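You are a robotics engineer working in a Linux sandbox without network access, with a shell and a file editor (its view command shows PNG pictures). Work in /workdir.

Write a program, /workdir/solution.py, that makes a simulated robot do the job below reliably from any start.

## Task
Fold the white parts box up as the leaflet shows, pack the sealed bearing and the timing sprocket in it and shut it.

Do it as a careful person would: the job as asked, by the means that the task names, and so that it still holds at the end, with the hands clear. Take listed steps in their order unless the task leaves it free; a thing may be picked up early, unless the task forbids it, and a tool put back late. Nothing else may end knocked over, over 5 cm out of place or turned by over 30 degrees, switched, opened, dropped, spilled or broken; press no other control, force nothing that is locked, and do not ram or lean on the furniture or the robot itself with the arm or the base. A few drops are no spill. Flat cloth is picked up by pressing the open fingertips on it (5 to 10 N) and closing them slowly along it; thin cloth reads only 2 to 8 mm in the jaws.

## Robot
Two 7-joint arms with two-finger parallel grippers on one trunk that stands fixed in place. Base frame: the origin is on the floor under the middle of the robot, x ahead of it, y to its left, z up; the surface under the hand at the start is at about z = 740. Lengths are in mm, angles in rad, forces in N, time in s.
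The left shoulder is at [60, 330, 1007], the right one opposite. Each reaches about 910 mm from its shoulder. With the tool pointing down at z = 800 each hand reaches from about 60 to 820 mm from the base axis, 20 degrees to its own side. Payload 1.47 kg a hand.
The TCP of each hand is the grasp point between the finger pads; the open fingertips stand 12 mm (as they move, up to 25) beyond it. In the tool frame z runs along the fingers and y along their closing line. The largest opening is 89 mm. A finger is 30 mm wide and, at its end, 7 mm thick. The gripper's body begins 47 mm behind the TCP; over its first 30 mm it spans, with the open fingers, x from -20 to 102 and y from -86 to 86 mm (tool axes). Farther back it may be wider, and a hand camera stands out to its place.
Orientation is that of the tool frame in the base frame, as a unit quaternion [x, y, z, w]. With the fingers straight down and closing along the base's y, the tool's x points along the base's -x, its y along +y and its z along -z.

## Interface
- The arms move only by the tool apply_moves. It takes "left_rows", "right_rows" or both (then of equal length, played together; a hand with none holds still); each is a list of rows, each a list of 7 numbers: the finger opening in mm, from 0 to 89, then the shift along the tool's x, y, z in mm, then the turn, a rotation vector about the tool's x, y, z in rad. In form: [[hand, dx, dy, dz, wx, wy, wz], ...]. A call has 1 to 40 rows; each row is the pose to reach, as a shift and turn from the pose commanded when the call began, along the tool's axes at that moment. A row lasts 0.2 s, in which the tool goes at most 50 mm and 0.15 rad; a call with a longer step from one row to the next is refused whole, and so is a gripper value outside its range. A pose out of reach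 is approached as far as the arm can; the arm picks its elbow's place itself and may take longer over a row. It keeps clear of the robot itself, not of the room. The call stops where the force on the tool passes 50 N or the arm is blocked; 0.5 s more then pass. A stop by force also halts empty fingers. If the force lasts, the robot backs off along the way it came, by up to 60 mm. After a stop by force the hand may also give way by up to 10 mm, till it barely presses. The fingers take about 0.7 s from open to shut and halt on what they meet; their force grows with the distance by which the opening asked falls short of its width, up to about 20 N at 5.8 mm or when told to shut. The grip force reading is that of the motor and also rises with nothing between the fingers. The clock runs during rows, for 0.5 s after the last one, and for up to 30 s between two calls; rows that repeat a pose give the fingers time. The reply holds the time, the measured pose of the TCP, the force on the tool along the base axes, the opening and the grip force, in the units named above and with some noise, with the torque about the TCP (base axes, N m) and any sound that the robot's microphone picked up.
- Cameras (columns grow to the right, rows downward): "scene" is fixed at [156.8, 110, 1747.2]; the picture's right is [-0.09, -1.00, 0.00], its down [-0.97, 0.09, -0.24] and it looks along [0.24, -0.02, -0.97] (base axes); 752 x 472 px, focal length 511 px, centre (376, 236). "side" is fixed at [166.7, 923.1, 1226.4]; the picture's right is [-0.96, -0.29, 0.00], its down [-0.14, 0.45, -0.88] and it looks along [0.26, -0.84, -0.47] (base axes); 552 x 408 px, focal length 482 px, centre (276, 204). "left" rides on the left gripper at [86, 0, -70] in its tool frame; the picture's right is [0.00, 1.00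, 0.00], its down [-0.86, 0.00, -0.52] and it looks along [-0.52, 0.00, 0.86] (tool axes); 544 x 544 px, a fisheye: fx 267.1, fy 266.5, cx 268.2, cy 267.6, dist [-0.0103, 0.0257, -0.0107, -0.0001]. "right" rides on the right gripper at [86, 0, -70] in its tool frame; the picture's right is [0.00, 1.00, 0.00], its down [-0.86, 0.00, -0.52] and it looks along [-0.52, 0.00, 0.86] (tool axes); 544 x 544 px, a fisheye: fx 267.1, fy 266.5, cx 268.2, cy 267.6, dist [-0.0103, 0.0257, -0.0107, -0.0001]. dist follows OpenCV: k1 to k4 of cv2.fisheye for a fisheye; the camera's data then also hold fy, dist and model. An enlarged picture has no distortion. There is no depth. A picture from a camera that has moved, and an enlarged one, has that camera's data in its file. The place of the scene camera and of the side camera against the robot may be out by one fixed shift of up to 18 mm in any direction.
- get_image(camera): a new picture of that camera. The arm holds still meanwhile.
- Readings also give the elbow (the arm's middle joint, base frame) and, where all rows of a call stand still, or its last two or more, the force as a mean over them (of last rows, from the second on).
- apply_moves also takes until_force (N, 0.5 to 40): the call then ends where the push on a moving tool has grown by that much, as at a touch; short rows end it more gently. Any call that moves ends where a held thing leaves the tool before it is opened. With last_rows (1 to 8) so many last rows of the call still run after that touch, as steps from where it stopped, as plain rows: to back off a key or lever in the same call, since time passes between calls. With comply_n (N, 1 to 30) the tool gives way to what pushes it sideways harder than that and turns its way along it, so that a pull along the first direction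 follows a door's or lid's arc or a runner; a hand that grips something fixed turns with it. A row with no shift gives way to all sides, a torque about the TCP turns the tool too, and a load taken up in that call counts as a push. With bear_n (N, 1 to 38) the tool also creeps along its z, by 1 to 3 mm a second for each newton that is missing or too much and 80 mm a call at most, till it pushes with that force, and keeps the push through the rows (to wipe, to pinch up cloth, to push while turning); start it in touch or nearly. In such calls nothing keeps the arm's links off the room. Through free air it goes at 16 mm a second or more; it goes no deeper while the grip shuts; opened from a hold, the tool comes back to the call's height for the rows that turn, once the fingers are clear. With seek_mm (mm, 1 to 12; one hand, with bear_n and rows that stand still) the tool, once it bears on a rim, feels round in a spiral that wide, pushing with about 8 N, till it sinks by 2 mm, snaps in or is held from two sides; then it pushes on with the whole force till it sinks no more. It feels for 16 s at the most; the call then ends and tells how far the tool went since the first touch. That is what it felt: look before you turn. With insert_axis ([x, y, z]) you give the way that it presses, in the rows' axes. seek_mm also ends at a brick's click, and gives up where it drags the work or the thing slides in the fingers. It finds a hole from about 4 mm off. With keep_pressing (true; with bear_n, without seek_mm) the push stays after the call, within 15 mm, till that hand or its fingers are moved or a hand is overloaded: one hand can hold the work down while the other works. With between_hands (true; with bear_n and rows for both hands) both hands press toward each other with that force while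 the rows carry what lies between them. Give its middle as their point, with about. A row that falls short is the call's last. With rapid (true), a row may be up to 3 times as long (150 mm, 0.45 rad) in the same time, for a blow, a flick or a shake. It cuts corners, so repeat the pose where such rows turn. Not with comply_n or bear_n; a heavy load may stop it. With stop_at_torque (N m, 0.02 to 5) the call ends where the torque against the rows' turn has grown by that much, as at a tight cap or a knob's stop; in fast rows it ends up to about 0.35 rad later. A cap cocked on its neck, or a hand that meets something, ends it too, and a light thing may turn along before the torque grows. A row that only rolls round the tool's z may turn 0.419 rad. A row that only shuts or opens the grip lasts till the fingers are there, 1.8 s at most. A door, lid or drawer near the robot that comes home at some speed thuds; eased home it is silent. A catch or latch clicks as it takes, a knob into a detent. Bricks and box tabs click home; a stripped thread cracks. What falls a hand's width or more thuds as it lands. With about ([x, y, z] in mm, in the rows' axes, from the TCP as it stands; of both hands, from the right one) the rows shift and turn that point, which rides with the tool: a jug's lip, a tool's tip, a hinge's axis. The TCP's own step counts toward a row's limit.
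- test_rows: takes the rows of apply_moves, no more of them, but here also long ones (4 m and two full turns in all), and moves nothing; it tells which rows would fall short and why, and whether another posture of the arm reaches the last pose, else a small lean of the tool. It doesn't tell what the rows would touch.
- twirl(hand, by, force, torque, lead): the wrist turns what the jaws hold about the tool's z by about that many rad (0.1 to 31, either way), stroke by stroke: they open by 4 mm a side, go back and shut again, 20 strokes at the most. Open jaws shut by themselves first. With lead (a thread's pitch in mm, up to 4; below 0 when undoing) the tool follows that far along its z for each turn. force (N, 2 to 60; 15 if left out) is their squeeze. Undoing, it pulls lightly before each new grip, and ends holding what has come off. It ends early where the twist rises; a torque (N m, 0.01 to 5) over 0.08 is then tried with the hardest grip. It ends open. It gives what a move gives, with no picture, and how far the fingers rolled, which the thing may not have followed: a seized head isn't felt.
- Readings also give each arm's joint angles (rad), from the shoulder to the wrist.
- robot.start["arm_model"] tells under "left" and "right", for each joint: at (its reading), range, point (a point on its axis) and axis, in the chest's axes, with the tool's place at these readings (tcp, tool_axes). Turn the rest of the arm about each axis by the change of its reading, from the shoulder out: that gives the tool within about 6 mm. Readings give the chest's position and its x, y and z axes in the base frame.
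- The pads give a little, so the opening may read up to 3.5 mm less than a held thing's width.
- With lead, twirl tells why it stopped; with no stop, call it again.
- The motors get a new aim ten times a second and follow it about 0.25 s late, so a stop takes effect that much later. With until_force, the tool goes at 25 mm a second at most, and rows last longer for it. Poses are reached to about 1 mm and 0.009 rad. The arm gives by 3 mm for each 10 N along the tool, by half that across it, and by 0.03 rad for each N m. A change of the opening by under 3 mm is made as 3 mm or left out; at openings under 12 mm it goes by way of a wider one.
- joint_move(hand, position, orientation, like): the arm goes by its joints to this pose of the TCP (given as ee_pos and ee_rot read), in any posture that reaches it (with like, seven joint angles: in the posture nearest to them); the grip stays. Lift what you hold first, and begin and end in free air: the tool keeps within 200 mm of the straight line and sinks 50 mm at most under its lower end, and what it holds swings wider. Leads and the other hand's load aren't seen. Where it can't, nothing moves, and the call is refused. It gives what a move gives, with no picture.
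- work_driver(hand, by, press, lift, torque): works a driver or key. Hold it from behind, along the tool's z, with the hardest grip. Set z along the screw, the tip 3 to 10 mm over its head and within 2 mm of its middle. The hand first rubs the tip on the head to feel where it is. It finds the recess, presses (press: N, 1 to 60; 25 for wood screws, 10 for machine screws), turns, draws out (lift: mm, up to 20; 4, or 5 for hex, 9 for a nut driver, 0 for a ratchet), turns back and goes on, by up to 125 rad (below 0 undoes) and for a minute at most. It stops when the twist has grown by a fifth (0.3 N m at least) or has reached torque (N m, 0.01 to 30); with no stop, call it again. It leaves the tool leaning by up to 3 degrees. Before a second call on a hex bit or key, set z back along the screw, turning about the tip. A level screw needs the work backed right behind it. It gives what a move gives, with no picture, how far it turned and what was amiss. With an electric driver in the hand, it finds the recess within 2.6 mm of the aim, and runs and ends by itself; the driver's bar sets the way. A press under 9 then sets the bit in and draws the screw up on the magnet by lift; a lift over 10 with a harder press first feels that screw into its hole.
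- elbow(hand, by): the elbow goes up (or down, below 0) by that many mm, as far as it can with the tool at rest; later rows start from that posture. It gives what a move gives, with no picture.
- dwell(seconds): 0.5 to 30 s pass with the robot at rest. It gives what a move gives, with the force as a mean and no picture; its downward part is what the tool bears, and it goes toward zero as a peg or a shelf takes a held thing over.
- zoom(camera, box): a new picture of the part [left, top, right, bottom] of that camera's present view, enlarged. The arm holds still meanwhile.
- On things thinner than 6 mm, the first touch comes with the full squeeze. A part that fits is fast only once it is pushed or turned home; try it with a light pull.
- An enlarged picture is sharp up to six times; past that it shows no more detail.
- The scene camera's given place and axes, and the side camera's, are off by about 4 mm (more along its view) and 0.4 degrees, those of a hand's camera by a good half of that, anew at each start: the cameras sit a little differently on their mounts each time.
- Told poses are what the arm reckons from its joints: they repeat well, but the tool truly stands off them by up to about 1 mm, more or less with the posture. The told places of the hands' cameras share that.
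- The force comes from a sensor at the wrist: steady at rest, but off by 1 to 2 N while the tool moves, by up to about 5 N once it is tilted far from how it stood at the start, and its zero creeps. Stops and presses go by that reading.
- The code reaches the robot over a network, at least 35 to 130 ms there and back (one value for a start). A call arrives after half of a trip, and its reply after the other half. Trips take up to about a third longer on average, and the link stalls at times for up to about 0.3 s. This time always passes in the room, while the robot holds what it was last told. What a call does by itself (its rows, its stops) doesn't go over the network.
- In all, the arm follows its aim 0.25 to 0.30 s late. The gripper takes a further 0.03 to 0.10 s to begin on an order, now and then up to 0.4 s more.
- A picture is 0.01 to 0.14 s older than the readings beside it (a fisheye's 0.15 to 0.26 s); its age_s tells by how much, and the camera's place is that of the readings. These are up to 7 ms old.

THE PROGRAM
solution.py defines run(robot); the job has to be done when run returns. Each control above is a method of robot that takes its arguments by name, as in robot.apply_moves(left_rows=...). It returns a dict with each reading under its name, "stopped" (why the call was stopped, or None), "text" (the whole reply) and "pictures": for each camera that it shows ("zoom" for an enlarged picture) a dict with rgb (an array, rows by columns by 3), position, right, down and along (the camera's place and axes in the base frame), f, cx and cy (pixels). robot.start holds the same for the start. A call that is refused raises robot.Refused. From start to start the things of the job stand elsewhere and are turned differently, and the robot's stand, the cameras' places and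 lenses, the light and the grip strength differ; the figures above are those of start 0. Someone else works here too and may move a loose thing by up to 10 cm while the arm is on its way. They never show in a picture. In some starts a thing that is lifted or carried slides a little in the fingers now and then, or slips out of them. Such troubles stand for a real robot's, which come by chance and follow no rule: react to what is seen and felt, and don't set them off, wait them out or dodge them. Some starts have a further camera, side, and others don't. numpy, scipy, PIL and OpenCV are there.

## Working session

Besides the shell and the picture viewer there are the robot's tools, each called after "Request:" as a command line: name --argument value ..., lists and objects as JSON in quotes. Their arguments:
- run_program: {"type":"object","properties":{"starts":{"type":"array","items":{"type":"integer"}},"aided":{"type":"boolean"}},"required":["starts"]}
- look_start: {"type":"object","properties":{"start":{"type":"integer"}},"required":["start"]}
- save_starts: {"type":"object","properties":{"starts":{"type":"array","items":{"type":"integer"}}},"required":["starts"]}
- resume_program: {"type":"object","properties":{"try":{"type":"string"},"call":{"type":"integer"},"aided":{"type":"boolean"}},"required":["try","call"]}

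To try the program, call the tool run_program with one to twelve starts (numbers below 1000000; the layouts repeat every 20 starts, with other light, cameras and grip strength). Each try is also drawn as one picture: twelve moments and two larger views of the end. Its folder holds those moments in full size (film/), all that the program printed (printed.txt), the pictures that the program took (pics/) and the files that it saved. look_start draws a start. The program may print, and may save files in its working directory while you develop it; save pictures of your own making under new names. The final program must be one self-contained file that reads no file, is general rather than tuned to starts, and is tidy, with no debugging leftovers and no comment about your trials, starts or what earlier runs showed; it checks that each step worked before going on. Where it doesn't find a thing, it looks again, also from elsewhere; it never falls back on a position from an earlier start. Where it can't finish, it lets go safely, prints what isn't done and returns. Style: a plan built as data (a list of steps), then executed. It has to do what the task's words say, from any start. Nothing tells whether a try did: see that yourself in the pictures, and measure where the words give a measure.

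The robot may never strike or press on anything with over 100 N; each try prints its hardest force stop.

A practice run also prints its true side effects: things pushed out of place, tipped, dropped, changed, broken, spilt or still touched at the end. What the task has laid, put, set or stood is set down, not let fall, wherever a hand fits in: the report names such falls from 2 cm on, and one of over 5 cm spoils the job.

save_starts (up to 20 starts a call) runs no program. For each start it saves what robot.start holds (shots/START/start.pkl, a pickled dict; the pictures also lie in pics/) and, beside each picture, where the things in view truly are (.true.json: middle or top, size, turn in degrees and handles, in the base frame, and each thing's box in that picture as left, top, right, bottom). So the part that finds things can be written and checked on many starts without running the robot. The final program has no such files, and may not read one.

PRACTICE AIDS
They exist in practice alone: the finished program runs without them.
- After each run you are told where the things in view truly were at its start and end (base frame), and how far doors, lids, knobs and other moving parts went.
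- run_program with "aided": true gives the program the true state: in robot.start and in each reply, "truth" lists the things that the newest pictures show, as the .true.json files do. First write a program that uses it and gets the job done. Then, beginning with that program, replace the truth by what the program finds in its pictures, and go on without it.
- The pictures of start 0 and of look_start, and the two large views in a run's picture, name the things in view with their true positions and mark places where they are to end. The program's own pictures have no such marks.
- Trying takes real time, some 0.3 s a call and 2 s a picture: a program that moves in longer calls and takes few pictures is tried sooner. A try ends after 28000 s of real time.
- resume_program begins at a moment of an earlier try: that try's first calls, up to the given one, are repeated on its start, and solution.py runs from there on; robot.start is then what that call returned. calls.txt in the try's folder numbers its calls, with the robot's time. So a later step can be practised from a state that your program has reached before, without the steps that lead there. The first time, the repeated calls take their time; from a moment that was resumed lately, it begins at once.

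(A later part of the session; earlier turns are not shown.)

Request:
run_program --starts '[80,94,61,103,106,89,82,99]' --aided true

```text
start 80: the program ran to its end; ended at 762 s after 438 calls; force stops 1, the hardest at 50 N; side effects: none; picture: runs/090_start80/film.png
truly, at the start (base frame, mm): white parts box middle [485.0, 130.0, 741.0], turned 24.0 degrees; sealed bearing middle [465.0, -147.0, 749.0], turned -23.0 degrees; white parts box inside top [484.0, 132.0, 743.0], turned 24.0 degrees; timing sprocket middle [294.0, -72.0, 750.0], turned 38.0 degrees; white parts box left front ear middle [429.0, -22.0, 741.0], turned to -0.0 degrees (shut 90.0, open 0.0); white parts box inner wall middle [555.0, -30.0, 741.0], turned to 0.0 degrees (shut 90.0, open 0.0); white parts box wall top middle [544.0, -4.0, 741.0], turned to -0.0 degrees (shut 90.0, open 0.0); white parts box back wall middle [438.0, 238.0, 741.0], turned to -0.0 degrees (shut 90.0, open 0.0); white parts box front wall middle [532.0, 23.0, 741.0], turned to -0.0 degrees (shut 90.0, open 0.0); white parts box right back ear middle [540.0, 282.0, 741.0], turned to 0.0 degrees (shut 90.0, open 0.0); white parts box lid middle [393.0, 340.0, 741.0], turned to 0.0 degrees (shut 90.0, open 0.0); white parts box right side middle [588.0, 175.0, 741.0], turned to 0.0 degrees (shut 90.0, open 0.0); white parts box left back ear middle [335.0, 192.0, 741.0], turned to 0.0 degrees (shut 90.0, open 0.0); white parts box left side middle [382.0, 85.0, 741.0], turned to 0.0 degrees (shut 90.0, open 0.0); white parts box right lid wing middle [485.0, 384.0, 741.0], turned to 0.0 degrees (shut 90.0, open 0.0); white parts box left lid wing middle [298.0, 302.0, 741.0],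 turned to 0.0 degrees (shut 90.0, open 0.0)
truly, at the end (base frame, mm): white parts box middle [445.0, 1.0, 742.0], turned 1.0 degrees; sealed bearing middle [525.0, -269.0, 749.0], turned -23.0 degrees; white parts box inside top [445.0, 3.0, 743.0], turned 1.0 degrees; timing sprocket middle [267.0, -184.0, 750.0], turned 37.0 degrees; white parts box wall top middle [447.0, -87.0, 793.0], turned to 87.7 degrees (shut 90.0, open 0.0); white parts box left front ear middle [389.0, -88.0, 767.0], turned to 89.6 degrees (shut 90.0, open 0.0); white parts box front wall middle [447.0, -90.0, 767.0], turned to 89.4 degrees (shut 90.0, open 0.0); white parts box inner wall middle [447.0, -83.0, 768.0], turned to 91.5 degrees (shut 90.0, open 0.0); white parts box left side middle [358.0, 0.0, 767.0], turned to 89.1 degrees (shut 90.0, open 0.0); white parts box lid flap middle [438.0, 338.0, 742.0], turned to 0.0 degrees (shut 90.0, open 0.0); white parts box left lid wing middle [338.0, 232.0, 742.0], turned to 0.0 degrees (shut 90.0, open 0.0); white parts box right front ear middle [505.0, -86.0, 767.0], turned to 89.6 degrees (shut 90.0, open 0.0); white parts box lid middle [440.0, 231.0, 741.0], turned to 0.0 degrees (shut 90.0, open 0.0); white parts box right side middle [532.0, 3.0, 767.0], turned to 89.1 degrees (shut 90.0, open 0.0); white parts box left back ear middle [385.0, 88.0, 767.0], turned to 90.0 degrees (shut 90.0, open 0.0); white parts box right lid wing middle [542.0, 236.0, 742.0], turned to 0.0 degrees (shut 90.0, open 0.0)
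truly, parts that move: white parts box left front ear turns from 90 (shut) to 0 (open) degrees: -0 at the start, -18.5 to 170 on the way, 89.6 at the end; white parts box inner wall turns from 90 (shut) to 0 (open) degrees: 0 at the start, 0 to 108.4 on the way, 91.5 at the end; white parts box wall top turns from 90 (shut) to 0 (open) degrees: -0 at the start, -0 to 97.1 on the way, 87.7 at the end; white parts box back wall turns from 90 (shut) to 0 (open) degrees: -0 at the start, -0.1 to 0.7 on the way, -0 at the end; white parts box front wall turns from 90 (shut) to 0 (open) degrees: -0 at the start, -0 to 90.7 on the way, 89.4 at the end; white parts box right back ear turns from 90 (shut) to 0 (open) degrees: 0 at the start, -20.6 to 169.8 on the way, 88.6 at the end; white parts box lid turns from 90 (shut) to 0 (open) degrees: 0 at the start, 0 to 0.1 on the way, 0 at the end; white parts box right side turns from 90 (shut) to 0 (open) degrees: 0 at the start, 0 to 143.6 on the way, 89.1 at the end
TROUBLE roll the inner wall down till its tabs click : a move was cut short (stopped in row 3 (left hand): the force on the tool passed its limit at 50 N (the readings are from after the stop); the co
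The box is folded, packed and shut.

start 94: the program ran to its end; ended at 570 s after 324 calls; force stops 0; side effects: none; picture: runs/090_start94/film.png
truly, at the start (base frame, mm): white parts box middle [386.0, 69.0, 741.0], turned 8.0 degrees; sealed bearing middle [290.0, -230.0, 749.0], turned -171.0 degrees; white parts box inside top [386.0, 71.0, 743.0], turned 8.0 degrees; timing sprocket middle [499.0, -281.0, 750.0], turned 106.0 degrees; leaflet middle [644.0, 175.0, 873.0], turned -91.0 degrees; white parts box right side middle [497.0, 85.0, 741.0], turned to 0.0 degrees (shut 90.0, open 0.0); white parts box right back ear middle [481.0, 201.0, 741.0], turned to 0.0 degrees (shut 90.0, open 0.0); white parts box back wall middle [370.0, 186.0, 741.0], turned to -0.0 degrees (shut 90.0, open 0.0); white parts box right front ear middle [513.0, -31.0, 741.0], turned to -0.0 degrees (shut 90.0, open 0.0); white parts box front wall middle [402.0, -47.0, 741.0], turned to -0.0 degrees (shut 90.0, open 0.0); white parts box wall top middle [406.0, -75.0, 741.0], turned to -0.0 degrees (shut 90.0, open 0.0); white parts box left side middle [275.0, 54.0, 741.0], turned to 0.0 degrees (shut 90.0, open 0.0); white parts box inner wall middle [410.0, -103.0, 741.0], turned to 0.0 degrees (shut 90.0, open 0.0); white parts box left back ear middle [259.0, 170.0, 741.0], turned to 0.0 degrees (shut 90.0, open 0.0); white parts box left front ear middle [291.0, -62.0, 741.0], turned to -0.0 degrees (shut 90.0, open 0.0); white parts box right lid wing middle [455.0, 314.0, 741.0], turned to 0.0 degrees (shut 90.0, open 0.0)
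truly, at the end (base frame, mm): white parts box middle [347.0, 16.0, 742.0], turned 1.0 degrees; sealed bearing middle [295.0, -284.0, 749.0], turned -171.0 degrees; white parts box inside top [347.0, 18.0, 743.0], turned 1.0 degrees; timing sprocket middle [499.0, -281.0, 750.0], turned 106.0 degrees; white parts box wall top middle [349.0, -73.0, 793.0], turned to 89.5 degrees (shut 90.0, open 0.0); white parts box front wall middle [349.0, -76.0, 767.0], turned to 89.4 degrees (shut 90.0, open 0.0); white parts box inner wall middle [349.0, -69.0, 767.0], turned to 89.7 degrees (shut 90.0, open 0.0); white parts box right front ear middle [406.0, -71.0, 767.0], turned to 89.6 degrees (shut 90.0, open 0.0); white parts box lid flap middle [340.0, 353.0, 742.0], turned to 0.0 degrees (shut 90.0, open 0.0); white parts box lid middle [342.0, 245.0, 741.0], turned to -0.0 degrees (shut 90.0, open 0.0); white parts box left side middle [260.0, 14.0, 767.0], turned to 89.3 degrees (shut 90.0, open 0.0); white parts box right lid wing middle [444.0, 251.0, 742.0], turned to 0.0 degrees (shut 90.0, open 0.0); white parts box left lid wing middle [240.0, 247.0, 742.0], turned to 0.0 degrees (shut 90.0, open 0.0); white parts box right side middle [434.0, 18.0, 767.0], turned to 89.2 degrees (shut 90.0, open 0.0); white parts box back wall middle [345.0, 133.0, 741.0], turned to -0.0 degrees (shut 90.0, open 0.0); white parts box right back ear middle [403.0, 106.0, 767.0], turned to 89.4 degrees (shut 90.0, open 0.0)
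truly, parts that move: white parts box right side turns from 90 (shut) to 0 (open) degrees: 0 at the start, 0 to 144.3 on the way, 89.2 at the end; white parts box right back ear turns from 90 (shut) to 0 (open) degrees: 0 at the start, -22.6 to 170.6 on the way, 89.4 at the end; white parts box back wall turns from 90 (shut) to 0 (open) degrees: -0 at the start, -0.1 to -0 on the way, -0 at the end; white parts box right front ear turns from 90 (shut) to 0 (open) degrees: -0 at the start, -22.6 to 170.6 on the way, 89.6 at the end; white parts box front wall turns from 90 (shut) to 0 (open) degrees: -0 at the start, -0 to 90.6 on the way, 89.4 at the end; white parts box wall top turns from 90 (shut) to 0 (open) degrees: -0 at the start, -0 to 97.8 on the way, 89.5 at the end; white parts box left side turns from 90 (shut) to 0 (open) degrees: 0 at the start, 0 to 145.2 on the way, 89.3 at the end; white parts box inner wall turns from 90 (shut) to 0 (open) degrees: 0 at the start, 0 to 109.1 on the way, 89.7 at the end
The box is folded, packed and shut.

start 61: the program ran to its end; ended at 635 s after 370 calls; force stops 0; side effects: none; picture: runs/090_start61/film.png
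truly, at the start (base frame, mm): white parts box middle [394.0, 214.0, 741.0], turned 22.0 degrees; sealed bearing middle [283.0, -21.0, 749.0], turned 126.0 degrees; white parts box inside top [393.0, 216.0, 743.0], turned 22.0 degrees; timing sprocket middle [432.0, -149.0, 750.0], turned -154.0 degrees; white parts box back wall middle [350.0, 323.0, 741.0], turned to -0.0 degrees (shut 90.0, open 0.0); white parts box right back ear middle [453.0, 365.0, 741.0], turned to 0.0 degrees (shut 90.0, open 0.0); white parts box right side middle [498.0, 256.0, 741.0], turned to 0.0 degrees (shut 90.0, open 0.0); white parts box left back ear middle [246.0, 280.0, 741.0], turned to 0.0 degrees (shut 90.0, open 0.0); white parts box left side middle [290.0, 172.0, 741.0], turned to 0.0 degrees (shut 90.0, open 0.0); white parts box lid middle [307.0, 427.0, 741.0], turned to 0.0 degrees (shut 90.0, open 0.0); white parts box right lid wing middle [401.0, 468.0, 741.0], turned to 0.0 degrees (shut 90.0, open 0.0); white parts box front wall middle [438.0, 106.0, 741.0], turned to -0.0 degrees (shut 90.0, open 0.0); white parts box right front ear middle [542.0, 148.0, 741.0], turned to -0.0 degrees (shut 90.0, open 0.0); white parts box wall top middle [449.0, 79.0, 741.0], turned to -0.0 degrees (shut 90.0, open 0.0); white parts box left lid wing middle [212.0, 391.0, 741.0], turned to 0.0 degrees (shut 90.0, open 0.0); white parts box left front ear middle [334.0, 63.0, 741.0], turned to -0.0 degrees (shut 90.0, open 0.0)
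truly, at the end (base frame, mm): white parts box middle [394.0, 15.0, 742.0], turned 2.0 degrees; sealed bearing middle [292.0, -268.0, 749.0], turned 126.0 degrees; white parts box inside top [394.0, 17.0, 743.0], turned 2.0 degrees; timing sprocket middle [479.0, -267.0, 750.0], turned -154.0 degrees; white parts box wall top middle [398.0, -74.0, 793.0], turned to 89.5 degrees (shut 90.0, open 0.0); white parts box left front ear middle [340.0, -76.0, 767.0], turned to 89.6 degrees (shut 90.0, open 0.0); white parts box front wall middle [398.0, -77.0, 767.0], turned to 89.4 degrees (shut 90.0, open 0.0); white parts box inner wall middle [398.0, -70.0, 767.0], turned to 89.7 degrees (shut 90.0, open 0.0); white parts box lid flap middle [381.0, 351.0, 742.0], turned to 0.0 degrees (shut 90.0, open 0.0); white parts box right front ear middle [455.0, -71.0, 767.0], turned to 89.6 degrees (shut 90.0, open 0.0); white parts box lid middle [385.0, 244.0, 741.0], turned to 0.0 degrees (shut 90.0, open 0.0); white parts box left side middle [308.0, 11.0, 767.0], turned to 89.5 degrees (shut 90.0, open 0.0); white parts box left lid wing middle [283.0, 243.0, 742.0], turned to 0.0 degrees (shut 90.0, open 0.0); white parts box right lid wing middle [487.0, 252.0, 742.0], turned to 0.0 degrees (shut 90.0, open 0.0); white parts box right side middle [481.0, 18.0, 767.0], turned to 89.4 degrees (shut 90.0, open 0.0); white parts box left back ear middle [333.0, 101.0, 767.0], turned to 89.5 degrees (shut 90.0, open 0.0)
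truly, parts that move: white parts box back wall turns from 90 (shut) to 0 (open) degrees: -0 at the start, -0.1 to -0 on the way, -0 at the end; white parts box right back ear turns from 90 (shut) to 0 (open) degrees: 0 at the start, -22.3 to 170.7 on the way, 89.2 at the end; white parts box right side turns from 90 (shut) to 0 (open) degrees: 0 at the start, 0 to 144.2 on the way, 89.4 at the end; white parts box left back ear turns from 90 (shut) to 0 (open) degrees: 0 at the start, -22 to 171.8 on the way, 89.5 at the end; white parts box left side turns from 90 (shut) to 0 (open) degrees: 0 at the start, 0 to 144.1 on the way, 89.5 at the end; white parts box lid turns from 90 (shut) to 0 (open) degrees: 0 at the start, 0 to 0.1 on the way, 0 at the end; white parts box right lid wing turns from 90 (shut) to 0 (open) degrees: 0 at the start, 0 to 0 on the way, 0 at the end; white parts box front wall turns from 90 (shut) to 0 (open) degrees: -0 at the start, -0 to 90.7 on the way, 89.4 at the end
The box is folded, packed and shut.

start 103: the program ran to its end; ended at 607 s after 325 calls; force stops 0; side effects: none; picture: runs/090_start103/film.png
truly, at the start (base frame, mm): white parts box middle [470.0, 31.0, 741.0], turned 22.0 degrees; sealed bearing middle [275.0, -210.0, 749.0], turned 142.0 degrees; white parts box inside top [469.0, 33.0, 743.0], turned 22.0 degrees; timing sprocket middle [545.0, -210.0, 750.0], turned -62.0 degrees; white parts box inner wall middle [535.0, -131.0, 741.0], turned to 0.0 degrees (shut 90.0, open 0.0); white parts box wall top middle [525.0, -104.0, 741.0], turned to -0.0 degrees (shut 90.0, open 0.0); white parts box left front ear middle [410.0, -120.0, 741.0], turned to -0.0 degrees (shut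 90.0, open 0.0); white parts box front wall middle [514.0, -78.0, 741.0], turned to -0.0 degrees (shut 90.0, open 0.0); white parts box left back ear middle [322.0, 97.0, 741.0], turned to 0.0 degrees (shut 90.0, open 0.0); white parts box back wall middle [426.0, 140.0, 741.0], turned to -0.0 degrees (shut 90.0, open 0.0); white parts box left lid wing middle [288.0, 209.0, 741.0], turned to 0.0 degrees (shut 90.0, open 0.0); white parts box lid middle [384.0, 244.0, 741.0], turned to 0.0 degrees (shut 90.0, open 0.0); white parts box left side middle [366.0, -11.0, 741.0], turned to 0.0 degrees (shut 90.0, open 0.0); white parts box right front ear middle [618.0, -36.0, 741.0], turned to -0.0 degrees (shut 90.0, open 0.0); white parts box right back ear middle [530.0, 181.0, 741.0], turned to 0.0 degrees (shut 90.0, open 0.0); white parts box right lid wing middle [477.0, 285.0, 741.0], turned to 0.0 degrees (shut 90.0, open 0.0)
truly, at the end (base frame, mm): white parts box middle [451.0, 9.0, 742.0], turned 6.0 degrees; sealed bearing middle [275.0, -210.0, 749.0], turned 142.0 degrees; white parts box inside top [451.0, 10.0, 743.0], turned 6.0 degrees; timing sprocket middle [542.0, -268.0, 750.0], turned -63.0 degrees; white parts box wall top middle [459.0, -79.0, 792.0], turned to 90.7 degrees (shut 90.0, open 0.0); white parts box left front ear middle [402.0, -85.0, 767.0], turned to 89.6 degrees (shut 90.0, open 0.0); white parts box front wall middle [460.0, -83.0, 767.0], turned to 89.4 degrees (shut 90.0, open 0.0); white parts box inner wall middle [459.0, -76.0, 767.0], turned to 88.5 degrees (shut 90.0, open 0.0); white parts box lid flap middle [418.0, 344.0, 742.0], turned to 0.0 degrees (shut 90.0, open 0.0); white parts box left side middle [365.0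, 0.0, 767.0], turned to 89.7 degrees (shut 90.0, open 0.0); white parts box left lid wing middle [327.0, 230.0, 742.0], turned to 0.0 degrees (shut 90.0, open 0.0); white parts box lid middle [429.0, 237.0, 741.0], turned to 0.0 degrees (shut 90.0, open 0.0); white parts box right front ear middle [517.0, -74.0, 767.0], turned to 89.6 degrees (shut 90.0, open 0.0); white parts box right lid wing middle [530.0, 250.0, 742.0], turned to 0.0 degrees (shut 90.0, open 0.0); white parts box left back ear middle [384.0, 91.0, 767.0], turned to 90.0 degrees (shut 90.0, open 0.0); white parts box right side middle [537.0, 17.0, 767.0], turned to 89.4 degrees (shut 90.0, open 0.0)
truly, parts that move: white parts box inner wall turns from 90 (shut) to 0 (open) degrees: 0 at the start, 0 to 108.5 on the way, 88.5 at the end; white parts box wall top turns from 90 (shut) to 0 (open) degrees: -0 at the start, -0 to 97.8 on the way, 90.7 at the end; white parts box left front ear turns from 90 (shut) to 0 (open) degrees: -0 at the start, -26.2 to 170.1 on the way, 89.6 at the end; white parts box front wall turns from 90 (shut) to 0 (open) degrees: -0 at the start, -0 to 90.6 on the way, 89.4 at the end; white parts box left back ear turns from 90 (shut) to 0 (open) degrees: 0 at the start, -26.2 to 171.3 on the way, 90 at the end; white parts box back wall turns from 90 (shut) to 0 (open) degrees: -0 at the start, -0.1 to -0 on the way, -0 at the end; white parts box left lid wing turns from 90 (shut) to 0 (open) degrees: 0 at the start, 0 to 0 on the way, 0 at the end; white parts box lid turns from 90 (shut) to 0 (open) degrees: 0 at the start, 0 to 0.1 on the way, 0 at the end
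The box is folded, packed and shut.

start 106: the program ran to its end; ended at 653 s after 375 calls; force stops 0; side effects: none; picture: runs/090_start106/film.png
truly, at the start (base frame, mm): white parts box middle [498.0, 159.0, 741.0], turned 5.0 degrees; sealed bearing middle [505.0, -143.0, 749.0], turned 167.0 degrees; white parts box inside top [498.0, 160.0, 743.0], turned 5.0 degrees; timing sprocket middle [593.0, -74.0, 750.0], turned -31.0 degrees; white parts box left side middle [386.0, 149.0, 741.0], turned to 0.0 degrees (shut 90.0, open 0.0); white parts box left back ear middle [376.0, 265.0, 741.0], turned to 0.0 degrees (shut 90.0, open 0.0); white parts box back wall middle [488.0, 276.0, 741.0], turned to -0.0 degrees (shut 90.0, open 0.0); white parts box inner wall middle [513.0, -15.0, 741.0], turned to 0.0 degrees (shut 90.0, open 0.0); white parts box left front ear middle [397.0, 32.0, 741.0], turned to -0.0 degrees (shut 90.0, open 0.0); white parts box left lid wing middle [376.0, 382.0, 741.0], turned to 0.0 degrees (shut 90.0, open 0.0); white parts box wall top middle [511.0, 13.0, 741.0], turned to -0.0 degrees (shut 90.0, open 0.0); white parts box front wall middle [508.0, 42.0, 741.0], turned to -0.0 degrees (shut 90.0, open 0.0); white parts box lid middle [478.0, 387.0, 741.0], turned to 0.0 degrees (shut 90.0, open 0.0); white parts box right side middle [610.0, 168.0, 741.0], turned to 0.0 degrees (shut 90.0, open 0.0); white parts box right back ear middle [600.0, 285.0, 741.0], turned to 0.0 degrees (shut 90.0, open 0.0); white parts box right lid wing middle [580.0, 399.0, 741.0], turned to 0.0 degrees (shut 90.0, open 0.0)
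truly, at the end (base frame, mm): white parts box middle [445.0, 9.0, 742.0], turned 0.0 degrees; sealed bearing middle [524.0, -268.0, 749.0], turned 167.0 degrees; white parts box inside top [445.0, 11.0, 743.0], turned 0.0 degrees; timing sprocket middle [645.0, -156.0, 750.0], turned -30.0 degrees; white parts box wall top middle [445.0, -79.0, 793.0], turned to 89.4 degrees (shut 90.0, open 0.0); white parts box left front ear middle [388.0, -79.0, 767.0], turned to 89.6 degrees (shut 90.0, open 0.0); white parts box front wall middle [445.0, -83.0, 767.0], turned to 89.4 degrees (shut 90.0, open 0.0); white parts box inner wall middle [445.0, -76.0, 767.0], turned to 89.8 degrees (shut 90.0, open 0.0); white parts box left lid wing middle [343.0, 242.0, 742.0], turned to 0.0 degrees (shut 90.0, open 0.0); white parts box lid flap middle [444.0, 346.0, 742.0], turned to 0.0 degrees (shut 90.0, open 0.0); white parts box left side middle [359.0, 9.0, 767.0], turned to 89.6 degrees (shut 90.0, open 0.0); white parts box right front ear middle [503.0, -79.0, 767.0], turned to 89.6 degrees (shut 90.0, open 0.0); white parts box lid middle [445.0, 238.0, 741.0], turned to -0.0 degrees (shut 90.0, open 0.0); white parts box right side middle [532.0, 9.0, 767.0], turned to 89.4 degrees (shut 90.0, open 0.0); white parts box left back ear middle [387.0, 97.0, 767.0], turned to 90.1 degrees (shut 90.0, open 0.0); white parts box right lid wing middle [547.0, 242.0, 742.0], turned to 0.0 degrees (shut 90.0, open 0.0)
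truly, parts that move: white parts box left side turns from 90 (shut) to 0 (open) degrees: 0 at the start, 0 to 144.6 on the way, 89.6 at the end; white parts box left back ear turns from 90 (shut) to 0 (open) degrees: 0 at the start, -23.3 to 171.8 on the way, 90.1 at the end; white parts box back wall turns from 90 (shut) to 0 (open) degrees: -0 at the start, -0.1 to -0 on the way, -0 at the end; white parts box inner wall turns from 90 (shut) to 0 (open) degrees: 0 at the start, 0 to 108.2 on the way, 89.8 at the end; white parts box left front ear turns from 90 (shut) to 0 (open) degrees: -0 at the start, -23.4 to 168.6 on the way, 89.6 at the end; white parts box left lid wing turns from 90 (shut) to 0 (open) degrees: 0 at the start, 0 to 0.1 on the way, 0 at the end; white parts box wall top turns from 90 (shut) to 0 (open) degrees: -0 at the start, -0 to 98.4 on the way, 89.4 at the end; white parts box front wall turns from 90 (shut) to 0 (open) degrees: -0 at the start, -0 to 90.7 on the way, 89.4 at the end
The box is folded, packed and shut.

start 89: the program ran to its end; ended at 575 s after 323 calls; force stops 0; side effects: none; picture: runs/090_start89/film.png
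truly, at the start (base frame, mm): white parts box middle [423.0, 107.0, 741.0], turned 28.0 degrees; sealed bearing middle [372.0, -219.0, 749.0], turned -23.0 degrees; white parts box inside top [422.0, 109.0, 743.0], turned 28.0 degrees; timing sprocket middle [550.0, -269.0, 750.0], turned 38.0 degrees; white parts box right side middle [521.0, 160.0, 741.0], turned to -0.0 degrees (shut 90.0, open 0.0); white parts box front wall middle [478.0, 4.0, 741.0], turned to -0.0 degrees (shut 90.0, open 0.0); white parts box right front ear middle [577.0, 57.0, 741.0], turned to -0.0 degrees (shut 90.0, open 0.0); white parts box wall top middle [492.0, -22.0, 741.0], turned to -0.0 degrees (shut 90.0, open 0.0); white parts box inner wall middle [505.0, -47.0, 741.0], turned to -0.0 degrees (shut 90.0, open 0.0); white parts box back wall middle [367.0, 210.0, 741.0], turned to -0.0 degrees (shut 90.0, open 0.0); white parts box right back ear middle [466.0, 263.0, 741.0], turned to 0.0 degrees (shut 90.0, open 0.0); white parts box left side middle [324.0, 54.0, 741.0], turned to 0.0 degrees (shut 90.0, open 0.0); white parts box left front ear middle [380.0, -50.0, 741.0], turned to -0.0 degrees (shut 90.0, open 0.0); white parts box left back ear middle [269.0, 157.0, 741.0], turned to 0.0 degrees (shut 90.0, open 0.0); leaflet middle [804.0, 167.0, 873.0], turned -77.0 degrees; white parts box lid middle [314.0, 309.0, 741.0], turned to -0.0 degrees (shut 90.0, open 0.0)
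truly, at the end (base frame, mm): white parts box middle [437.0, 15.0, 742.0], turned 4.0 degrees; sealed bearing middle [373.0, -268.0, 749.0], turned -23.0 degrees; white parts box inside top [437.0, 17.0, 743.0], turned 4.0 degrees; timing sprocket middle [550.0, -269.0, 750.0], turned 38.0 degrees; white parts box wall top middle [443.0, -73.0, 793.0], turned to 89.7 degrees (shut 90.0, open 0.0); white parts box left front ear middle [386.0, -77.0, 767.0], turned to 89.6 degrees (shut 90.0, open 0.0); white parts box front wall middle [443.0, -77.0, 767.0], turned to 89.4 degrees (shut 90.0, open 0.0); white parts box inner wall middle [443.0, -69.0, 767.0], turned to 89.5 degrees (shut 90.0, open 0.0); white parts box lid flap middle [415.0, 351.0, 742.0], turned to 0.0 degrees (shut 90.0, open 0.0); white parts box left side middle [351.0, 9.0, 767.0], turned to 89.2 degrees (shut 90.0, open 0.0); white parts box left lid wing middle [320.0, 240.0, 742.0], turned to 0.1 degrees (shut 90.0, open 0.0); white parts box right front ear middle [501.0, -69.0, 767.0], turned to 89.6 degrees (shut 90.0, open 0.0); white parts box lid middle [422.0, 244.0, 741.0], turned to 0.0 degrees (shut 90.0, open 0.0); white parts box right lid wing middle [524.0, 254.0, 742.0], turned to 0.0 degrees (shut 90.0, open 0.0); white parts box right side middle [524.0, 21.0, 767.0], turned to 89.2 degrees (shut 90.0, open 0.0); white parts box left back ear middle [373.0, 100.0, 767.0], turned to 89.1 degrees (shut 90.0, open 0.0)
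truly, parts that move: white parts box right side turns from 90 (shut) to 0 (open) degrees: -0 at the start, -0 to 144.2 on the way, 89.2 at the end; white parts box front wall turns from 90 (shut) to 0 (open) degrees: -0 at the start, -0 to 90.6 on the way, 89.4 at the end; white parts box right front ear turns from 90 (shut) to 0 (open) degrees: -0 at the start, -22.2 to 170.4 on the way, 89.6 at the end; white parts box wall top turns from 90 (shut) to 0 (open) degrees: -0 at the start, -0 to 98.4 on the way, 89.7 at the end; white parts box inner wall turns from 90 (shut) to 0 (open) degrees: -0 at the start, -0 to 108.3 on the way, 89.5 at the end; white parts box back wall turns from 90 (shut) to 0 (open) degrees: -0 at the start, -0.1 to -0 on the way, -0 at the end; white parts box right back ear turns from 90 (shut) to 0 (open) degrees: 0 at the start, -22.2 to 172 on the way, 89.7 at the end; white parts box left side turns from 90 (shut) to 0 (open) degrees: 0 at the start, 0 to 145.2 on the way, 89.2 at the end
The box is folded, packed and shut.

start 82: the program ran to its end; ended at 601 s after 318 calls; force stops 0; side effects: none; picture: runs/090_start82/film.png
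truly, at the start (base frame, mm): white parts box middle [522.0, -58.0, 741.0], turned 9.0 degrees; sealed bearing middle [656.0, -306.0, 749.0], turned 4.0 degrees; white parts box inside top [522.0, -56.0, 743.0], turned 9.0 degrees; timing sprocket middle [668.0, -232.0, 750.0], turned -91.0 degrees; white parts box back wall middle [503.0, 58.0, 741.0], turned to -0.0 degrees (shut 90.0, open 0.0); white parts box left back ear middle [393.0, 39.0, 741.0], turned to 0.0 degrees (shut 90.0, open 0.0); white parts box lid middle [485.0, 168.0, 741.0], turned to 0.0 degrees (shut 90.0, open 0.0); white parts box left lid wing middle [384.0, 155.0, 741.0], turned to 0.0 degrees (shut 90.0, open 0.0); white parts box left side middle [411.0, -76.0, 741.0], turned to 0.0 degrees (shut 90.0, open 0.0); white parts box right back ear middle [614.0, 75.0, 741.0], turned to 0.0 degrees (shut 90.0, open 0.0); white parts box inner wall middle [550.0, -230.0, 741.0], turned to 0.0 degrees (shut 90.0, open 0.0); white parts box right lid wing middle [585.0, 188.0, 741.0], turned to 0.0 degrees (shut 90.0, open 0.0); white parts box right side middle [633.0, -40.0, 741.0], turned to 0.0 degrees (shut 90.0, open 0.0); white parts box left front ear middle [430.0, -192.0, 741.0], turned to -0.0 degrees (shut 90.0, open 0.0); white parts box wall top middle [545.0, -202.0, 741.0], turned to -0.0 degrees (shut 90.0, open 0.0); white parts box lid flap middle [468.0, 274.0, 741.0], turned to 0.0 degrees (shut 90.0, open 0.0)
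truly, at the end (base frame, mm): white parts box middle [502.0, -2.0, 742.0], turned 1.0 degrees; sealed bearing middle [656.0, -306.0, 749.0], turned 4.0 degrees; white parts box inside top [502.0, 0.0, 743.0], turned 1.0 degrees; timing sprocket middle [556.0, -326.0, 750.0], turned -90.0 degrees; white parts box wall top middle [503.0, -90.0, 793.0], turned to 89.9 degrees (shut 90.0, open 0.0); white parts box left front ear middle [446.0, -91.0, 767.0], turned to 89.6 degrees (shut 90.0, open 0.0); white parts box front wall middle [503.0, -94.0, 767.0], turned to 89.4 degrees (shut 90.0, open 0.0); white parts box inner wall middle [503.0, -86.0, 767.0], turned to 89.3 degrees (shut 90.0, open 0.0); white parts box left side middle [416.0, -3.0, 767.0], turned to 89.5 degrees (shut 90.0, open 0.0); white parts box lid flap middle [498.0, 335.0, 742.0], turned to 0.0 degrees (shut 90.0, open 0.0); white parts box right front ear middle [561.0, -89.0, 767.0], turned to 89.6 degrees (shut 90.0, open 0.0); white parts box left lid wing middle [397.0, 230.0, 742.0], turned to 0.0 degrees (shut 90.0, open 0.0); white parts box lid middle [499.0, 228.0, 741.0], turned to -0.0 degrees (shut 90.0, open 0.0); white parts box right side middle [589.0, -1.0, 767.0], turned to 89.2 degrees (shut 90.0, open 0.0); white parts box left back ear middle [443.0, 86.0, 767.0], turned to 90.3 degrees (shut 90.0, open 0.0); white parts box right lid wing middle [601.0, 232.0, 742.0], turned to 0.0 degrees (shut 90.0, open 0.0)
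truly, parts that move: white parts box back wall turns from 90 (shut) to 0 (open) degrees: -0 at the start, -0.1 to -0 on the way, 0 at the end; white parts box left back ear turns from 90 (shut) to 0 (open) degrees: 0 at the start, -24.8 to 172 on the way, 90.3 at the end; white parts box lid turns from 90 (shut) to 0 (open) degrees: 0 at the start, 0 to 0.1 on the way, -0 at the end; white parts box left lid wing turns from 90 (shut) to 0 (open) degrees: 0 at the start, 0 to 0 on the way, 0 at the end; white parts box left side turns from 90 (shut) to 0 (open) degrees: 0 at the start, 0 to 145.1 on the way, 89.5 at the end; white parts box right back ear turns from 90 (shut) to 0 (open) degrees: 0 at the start, -20.3 to 170.6 on the way, 89.7 at the end; white parts box inner wall turns from 90 (shut) to 0 (open) degrees: 0 at the start, 0 to 108.5 on the way, 89.3 at the end; white parts box right lid wing turns from 90 (shut) to 0 (open) degrees: 0 at the start, 0 to 0 on the way, 0 at the end
The box is folded, packed and shut.

start 99: the program ran to its end; ended at 785 s after 448 calls; force stops 0; side effects: none; picture: runs/090_start99/film.png
truly, at the start (base frame, mm): white parts box middle [501.0, 184.0, 741.0], turned 40.0 degrees; sealed bearing middle [444.0, -60.0, 749.0], turned 78.0 degrees; white parts box inside top [500.0, 185.0, 743.0], turned 40.0 degrees; timing sprocket middle [652.0, -184.0, 750.0], turned -47.0 degrees; white parts box back wall middle [427.0, 274.0, 741.0], turned to -0.0 degrees (shut 90.0, open 0.0); white parts box right back ear middle [513.0, 345.0, 741.0], turned to 0.0 degrees (shut 90.0, open 0.0); white parts box lid middle [355.0, 361.0, 741.0], turned to -0.0 degrees (shut 90.0, open 0.0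); white parts box right lid wing middle [432.0, 428.0, 741.0], turned to 0.0 degrees (shut 90.0, open 0.0); white parts box left back ear middle [341.0, 202.0, 741.0], turned to 0.0 degrees (shut 90.0, open 0.0); white parts box left lid wing middle [274.0, 298.0, 741.0], turned to 0.0 degrees (shut 90.0, open 0.0); white parts box right side middle [588.0, 255.0, 741.0], turned to -0.0 degrees (shut 90.0, open 0.0); white parts box left side middle [415.0, 112.0, 741.0], turned to 0.0 degrees (shut 90.0, open 0.0); white parts box lid flap middle [287.0, 443.0, 741.0], turned to 0.0 degrees (shut 90.0, open 0.0); white parts box left front ear middle [490.0, 22.0, 741.0], turned to -0.0 degrees (shut 90.0, open 0.0); white parts box inner wall middle [613.0, 49.0, 741.0], turned to -0.0 degrees (shut 90.0, open 0.0); white parts box front wall middle [576.0, 94.0, 741.0], turned to -0.0 degrees (shut 90.0, open 0.0)
truly, at the end (base frame, mm): white parts box middle [478.0, 6.0, 742.0], turned 3.0 degrees; sealed bearing middle [409.0, -268.0, 749.0], turned 78.0 degrees; white parts box inside top [478.0, 7.0, 743.0], turned 3.0 degrees; timing sprocket middle [652.0, -184.0, 750.0], turned -47.0 degrees; white parts box wall top middle [483.0, -83.0, 792.0], turned to 91.0 degrees (shut 90.0, open 0.0); white parts box left front ear middle [426.0, -86.0, 767.0], turned to 89.6 degrees (shut 90.0, open 0.0); white parts box front wall middle [484.0, -86.0, 767.0], turned to 89.4 degrees (shut 90.0, open 0.0); white parts box inner wall middle [483.0, -79.0, 767.0], turned to 88.2 degrees (shut 90.0, open 0.0); white parts box left side middle [392.0, 0.0, 767.0], turned to 89.7 degrees (shut 90.0, open 0.0); white parts box lid flap middle [458.0, 342.0, 742.0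], turned to 0.0 degrees (shut 90.0, open 0.0); white parts box left lid wing middle [363.0, 232.0, 742.0], turned to 0.0 degrees (shut 90.0, open 0.0); white parts box right front ear middle [541.0, -79.0, 767.0], turned to 89.6 degrees (shut 90.0, open 0.0); white parts box lid middle [465.0, 234.0, 741.0], turned to -0.0 degrees (shut 90.0, open 0.0); white parts box right lid wing middle [566.0, 244.0, 742.0], turned to 0.1 degrees (shut 90.0, open 0.0); white parts box right side middle [565.0, 11.0, 767.0], turned to 89.5 degrees (shut 90.0, open 0.0); white parts box left back ear middle [415.0, 91.0, 767.0], turned to 89.2 degrees (shut 90.0, open 0.0)
truly, parts that move: white parts box back wall turns from 90 (shut) to 0 (open) degrees: -0 at the start, -0.1 to -0 on the way, 0 at the end; white parts box right back ear turns from 90 (shut) to 0 (open) degrees: 0 at the start, -20.8 to 171.2 on the way, 89.5 at the end; white parts box lid turns from 90 (shut) to 0 (open) degrees: -0 at the start, -0 to 0.1 on the way, -0 at the end; white parts box right lid wing turns from 90 (shut) to 0 (open) degrees: 0 at the start, 0 to 0.1 on the way, 0.1 at the end; white parts box left back ear turns from 90 (shut) to 0 (open) degrees: 0 at the start, -26.5 to 170.7 on the way, 89.2 at the end; white parts box left lid wing turns from 90 (shut) to 0 (open) degrees: 0 at the start, 0 to 0.1 on the way, 0 at the end; white parts box right side turns from 90 (shut) to 0 (open) degrees: -0 at the start, -0 to 143.7 on the way, 89.5 at the end; white parts box left side turns from 90 (shut) to 0 (open) degrees: 0 at the start, 0 to 145.7 on the way, 89.7 at the end
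TROUBLE fold the near side : the card's edge slid off the finger
The box is folded, packed and shut.
```

```bash
cd /workdir/dev; ./mkfinal; for r in ../runs/090_*; do echo $r; sed -n '/== raise/,$p' $r/log.txt | grep -E 'top \||flat|hook|true|TROUBLE' | sed 's/L \[.*w0 R/R/; s/Eb.*F=/F=/; s/ b\[.*//' | tr -s ' ' | cut -c1-120; done
```

```text
../runs/090_start103
 top | R [ 0.6 -77.8 60.6] F[-0.7 0.5 5.5] w0 | S-=87 S+=86 Ef-=94 Ef+=95 F=91 T=67 I=11 [-1.5 2.5] 0
 flat | R [ -0. -80.1 53. ] F[ 3.7 2.6 23.1] w0 | S-=90 S+=90 Ef-=89 Ef+=90 F=86 T=96 I=6 [-1.5 2.5] 0
 hook | R [ 0. -38.9 25.9] F[0. 1.5 4.1] w0 | S-=91 S+=91 Ef-=91 Ef+=92 F=89 T=98 I=37 [-1.5 2.5] 0
 true [452. 7.8 5.1] S-=87 S+=86 Ef-=89 Ef+=88 F=50 T=55 I=16
 true [450.9 8.5 5.8] S-=90 S+=89 Ef-=90 Ef+=90 F=89 T=91 I=88
../runs/090_start106
 top | R [ 0.2 -78.9 60.6] F[-1.5 0.9 5.8] w0 | S-=86 S+=86 Ef-=95 Ef+=96 F=91 T=66 I=11 W+?1 [-1.8 1.8] 0
 flat | R [ -0.1 -81. 52.5] F[ 2.9 3.8 23.1] w0 | S-=90 S+=90 Ef-=89 Ef+=90 F=86 T=96 I=5 W+?1 [-1.8 1.8] 0
 hook | R [ 0.1 -38.9 25.9] F[-0.6 2. 3.8] w0 | S-=90 S+=91 Ef-=92 Ef+=93 F=91 T=98 I=34 W+?1 [-1.8 1.8] 0
 true [446.8 7.6 0. ] S-=86 S+=85 Ef-=88 Ef+=88 F=50 T=55 I=14
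 true [445.2 9.1 0. ] S-=90 S+=89 Ef-=90 Ef+=90 F=89 T=89 I=90
../runs/090_start61
 top | R [ 0.1 -76.6 59.8] F[-1.6 -0.4 5.7] w0 | S-=86 S+=86 Ef-=96 Ef+=96 F=91 T=66 I=11 [-3.5 5.1] 0
 flat | R [ -0.7 -80.4 52.4] F[ 2.5 2.2 22.5] w0 | S-=90 S+=90 Ef-=89 Ef+=89 F=84 T=95 I=8 [-3.7 4.9] 0
 hook | R [ -0.1 -38.7 25. ] F[-0.3 2.8 2. ] w0 | S-=91 S+=91 Ef-=90 Ef+=90 F=88 T=97 I=40 [-3.7 4.9] 0
 true [397.6 12.9 2.2] S-=86 S+=86 Ef-=88 Ef+=88 F=49 T=54 I=18
 true [394.4 14.6 2.2] S-=90 S+=89 Ef-=90 Ef+=90 F=89 T=90 I=90
../runs/090_start80
 top | R [ 0.7 -76.9 60.7] F[-0.3 1.1 5.9] w0 | S-=86 S+=86 Ef-=96 Ef+=95 F=90 T=66 I=11 W+?1 [-0.8 2.8] 0
 flat | R [ -0.9 -80.8 52.2] F[ 1.4 1.5 24.3] w0 | S-=90 S+=90 Ef-=89 Ef+=89 F=84 T=95 I=8 W+?1 [-0.8 2.8] 0
 hook | R [ -0.1 -38.9 25.6] F[0.4 2.8 2.5] w0 | S-=90 S+=90 Ef-=90 Ef+=90 F=88 T=97 I=38 W+?1 [-0.8 2.8] 0
 true [449.8 6.9 1.1] S-=85 S+=85 Ef-=88 Ef+=88 F=48 T=55 I=17
TROUBLE roll the inner wall down till its tabs click : a move was cut short (stopped in row 3 (left hand): the force on 
 true [447.3 0.1 1.1] S-=85 S+=85 Ef-=88 Ef+=88 F=51 T=57 I=53
 true [445.3 1.4 1.1] S-=89 S+=89 Ef-=90 Ef+=90 F=89 T=88 I=92
../runs/090_start82
 top | R [ 0.2 -79.7 60.4] F[-1. 0.2 6.1] w0 | S-=86 S+=86 Ef-=94 Ef+=96 F=91 T=67 I=11 [0.1 1.2] 0
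 flat | R [ -0. -81.9 52.6] F[ 2.8 3.1 23.5] w0 | S-=90 S+=90 Ef-=90 Ef+=90 F=87 T=97 I=4 [-0.1 1.2] 0
 hook | R [ 0.4 -38.8 26.2] F[-0.9 1.3 4.1] w0 | S-=91 S+=91 Ef-=93 Ef+=93 F=91 T=98 I=34 [-0.1 1.2] 0
 true [503.5 -2.9 0.7] S-=86 S+=85 Ef-=89 Ef+=88 F=50 T=56 I=14
 true [502.2 -1.9 0.7] S-=90 S+=89 Ef-=90 Ef+=90 F=89 T=90 I=89
../runs/090_start89
 top | R [ -0.1 -78.7 59.5] F[-0.8 -0.2 5.6] w0 | S-=87 S+=87 Ef-=95 Ef+=95 F=91 T=69 I=11 [-2.1 2.2] 0
 flat | R [ -0.6 -80.5 53. ] F[ 1.9 3.1 22.5] w0 | S-=90 S+=90 Ef-=90 Ef+=91 F=87 T=97 I=4 [-2.1 2. ] 0
 hook | R [ 0. -38.8 25.9] F[0.6 1.7 4.3] w0 | S-=91 S+=91 Ef-=93 Ef+=93 F=91 T=98 I=35 [-2.3 2. ] 0
 true [440.1 13.3 3.6] S-=86 S+=86 Ef-=88 Ef+=88 F=51 T=55 I=14
 true [437.2 15.1 4. ] S-=89 S+=89 Ef-=90 Ef+=90 F=89 T=90 I=90
../runs/090_start94
 top | R [ 0.7 -78.6 59.7] F[0. 0.2 5.7] w0 | S-=87 S+=87 Ef-=94 Ef+=95 F=91 T=68 I=10 [-1.3 3.3] 0
 flat | R [ -0.3 -81.1 53. ] F[ 3.8 2.6 20.4] w0 | S-=90 S+=90 Ef-=90 Ef+=89 F=87 T=96 I=5 [-1.5 3.3] 0
 hook | R [ 0.1 -39.3 25.7] F[0.4 1.6 4.4] w0 | S-=90 S+=90 Ef-=91 Ef+=91 F=89 T=98 I=37 [-1.5 3.3] 0
 true [349.6 14.4 1.1] S-=86 S+=86 Ef-=88 Ef+=88 F=50 T=55 I=16
 true [346.8 16. 1.1] S-=89 S+=89 Ef-=90 Ef+=90 F=89 T=90 I=90
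../runs/090_start99
 top | R [ 0.5 -79.2 60.9] F[-0.4 0.3 6. ] w0 | S-=87 S+=86 Ef-=94 Ef+=95 F=91 T=66 I=10 [-0.7 2.1] 0
 flat | R [ -0. -80.8 52.8] F[ 0.6 2.5 24.5] w0 | S-=90 S+=90 Ef-=90 Ef+=90 F=87 T=97 I=4 [-0.9 2.1] 0
 hook | R [ 0.5 -39. 26.3] F[-0.5 1.3 4.3] w0 | S-=90 S+=90 Ef-=92 Ef+=92 F=90 T=98 I=36 [-0.9 2.1] 0
 true [479.7 4.1 3.3] S-=87 S+=85 Ef-=89 Ef+=88 F=50 T=55 I=15
 true [478.4 5.6 3.3] S-=90 S+=90 Ef-=90 Ef+=90 F=89 T=91 I=88
```

```bash
cd /workdir; ls; wc -l solution.py final_b.py; ./lg 090_start80 'roll the inner' 'END' 200 | head -80
```

```text
__pycache__
dev
dev_054
dev_055
dev_061
dev_079
dev_082
dev_final_a
final_a.py
final_b.py
pics
runs
shots
solution.py
start0
tab.py
v
  1450 solution.py
  1448 final_b.py
  2898 totalbash: ./lg: No such file or directory
```

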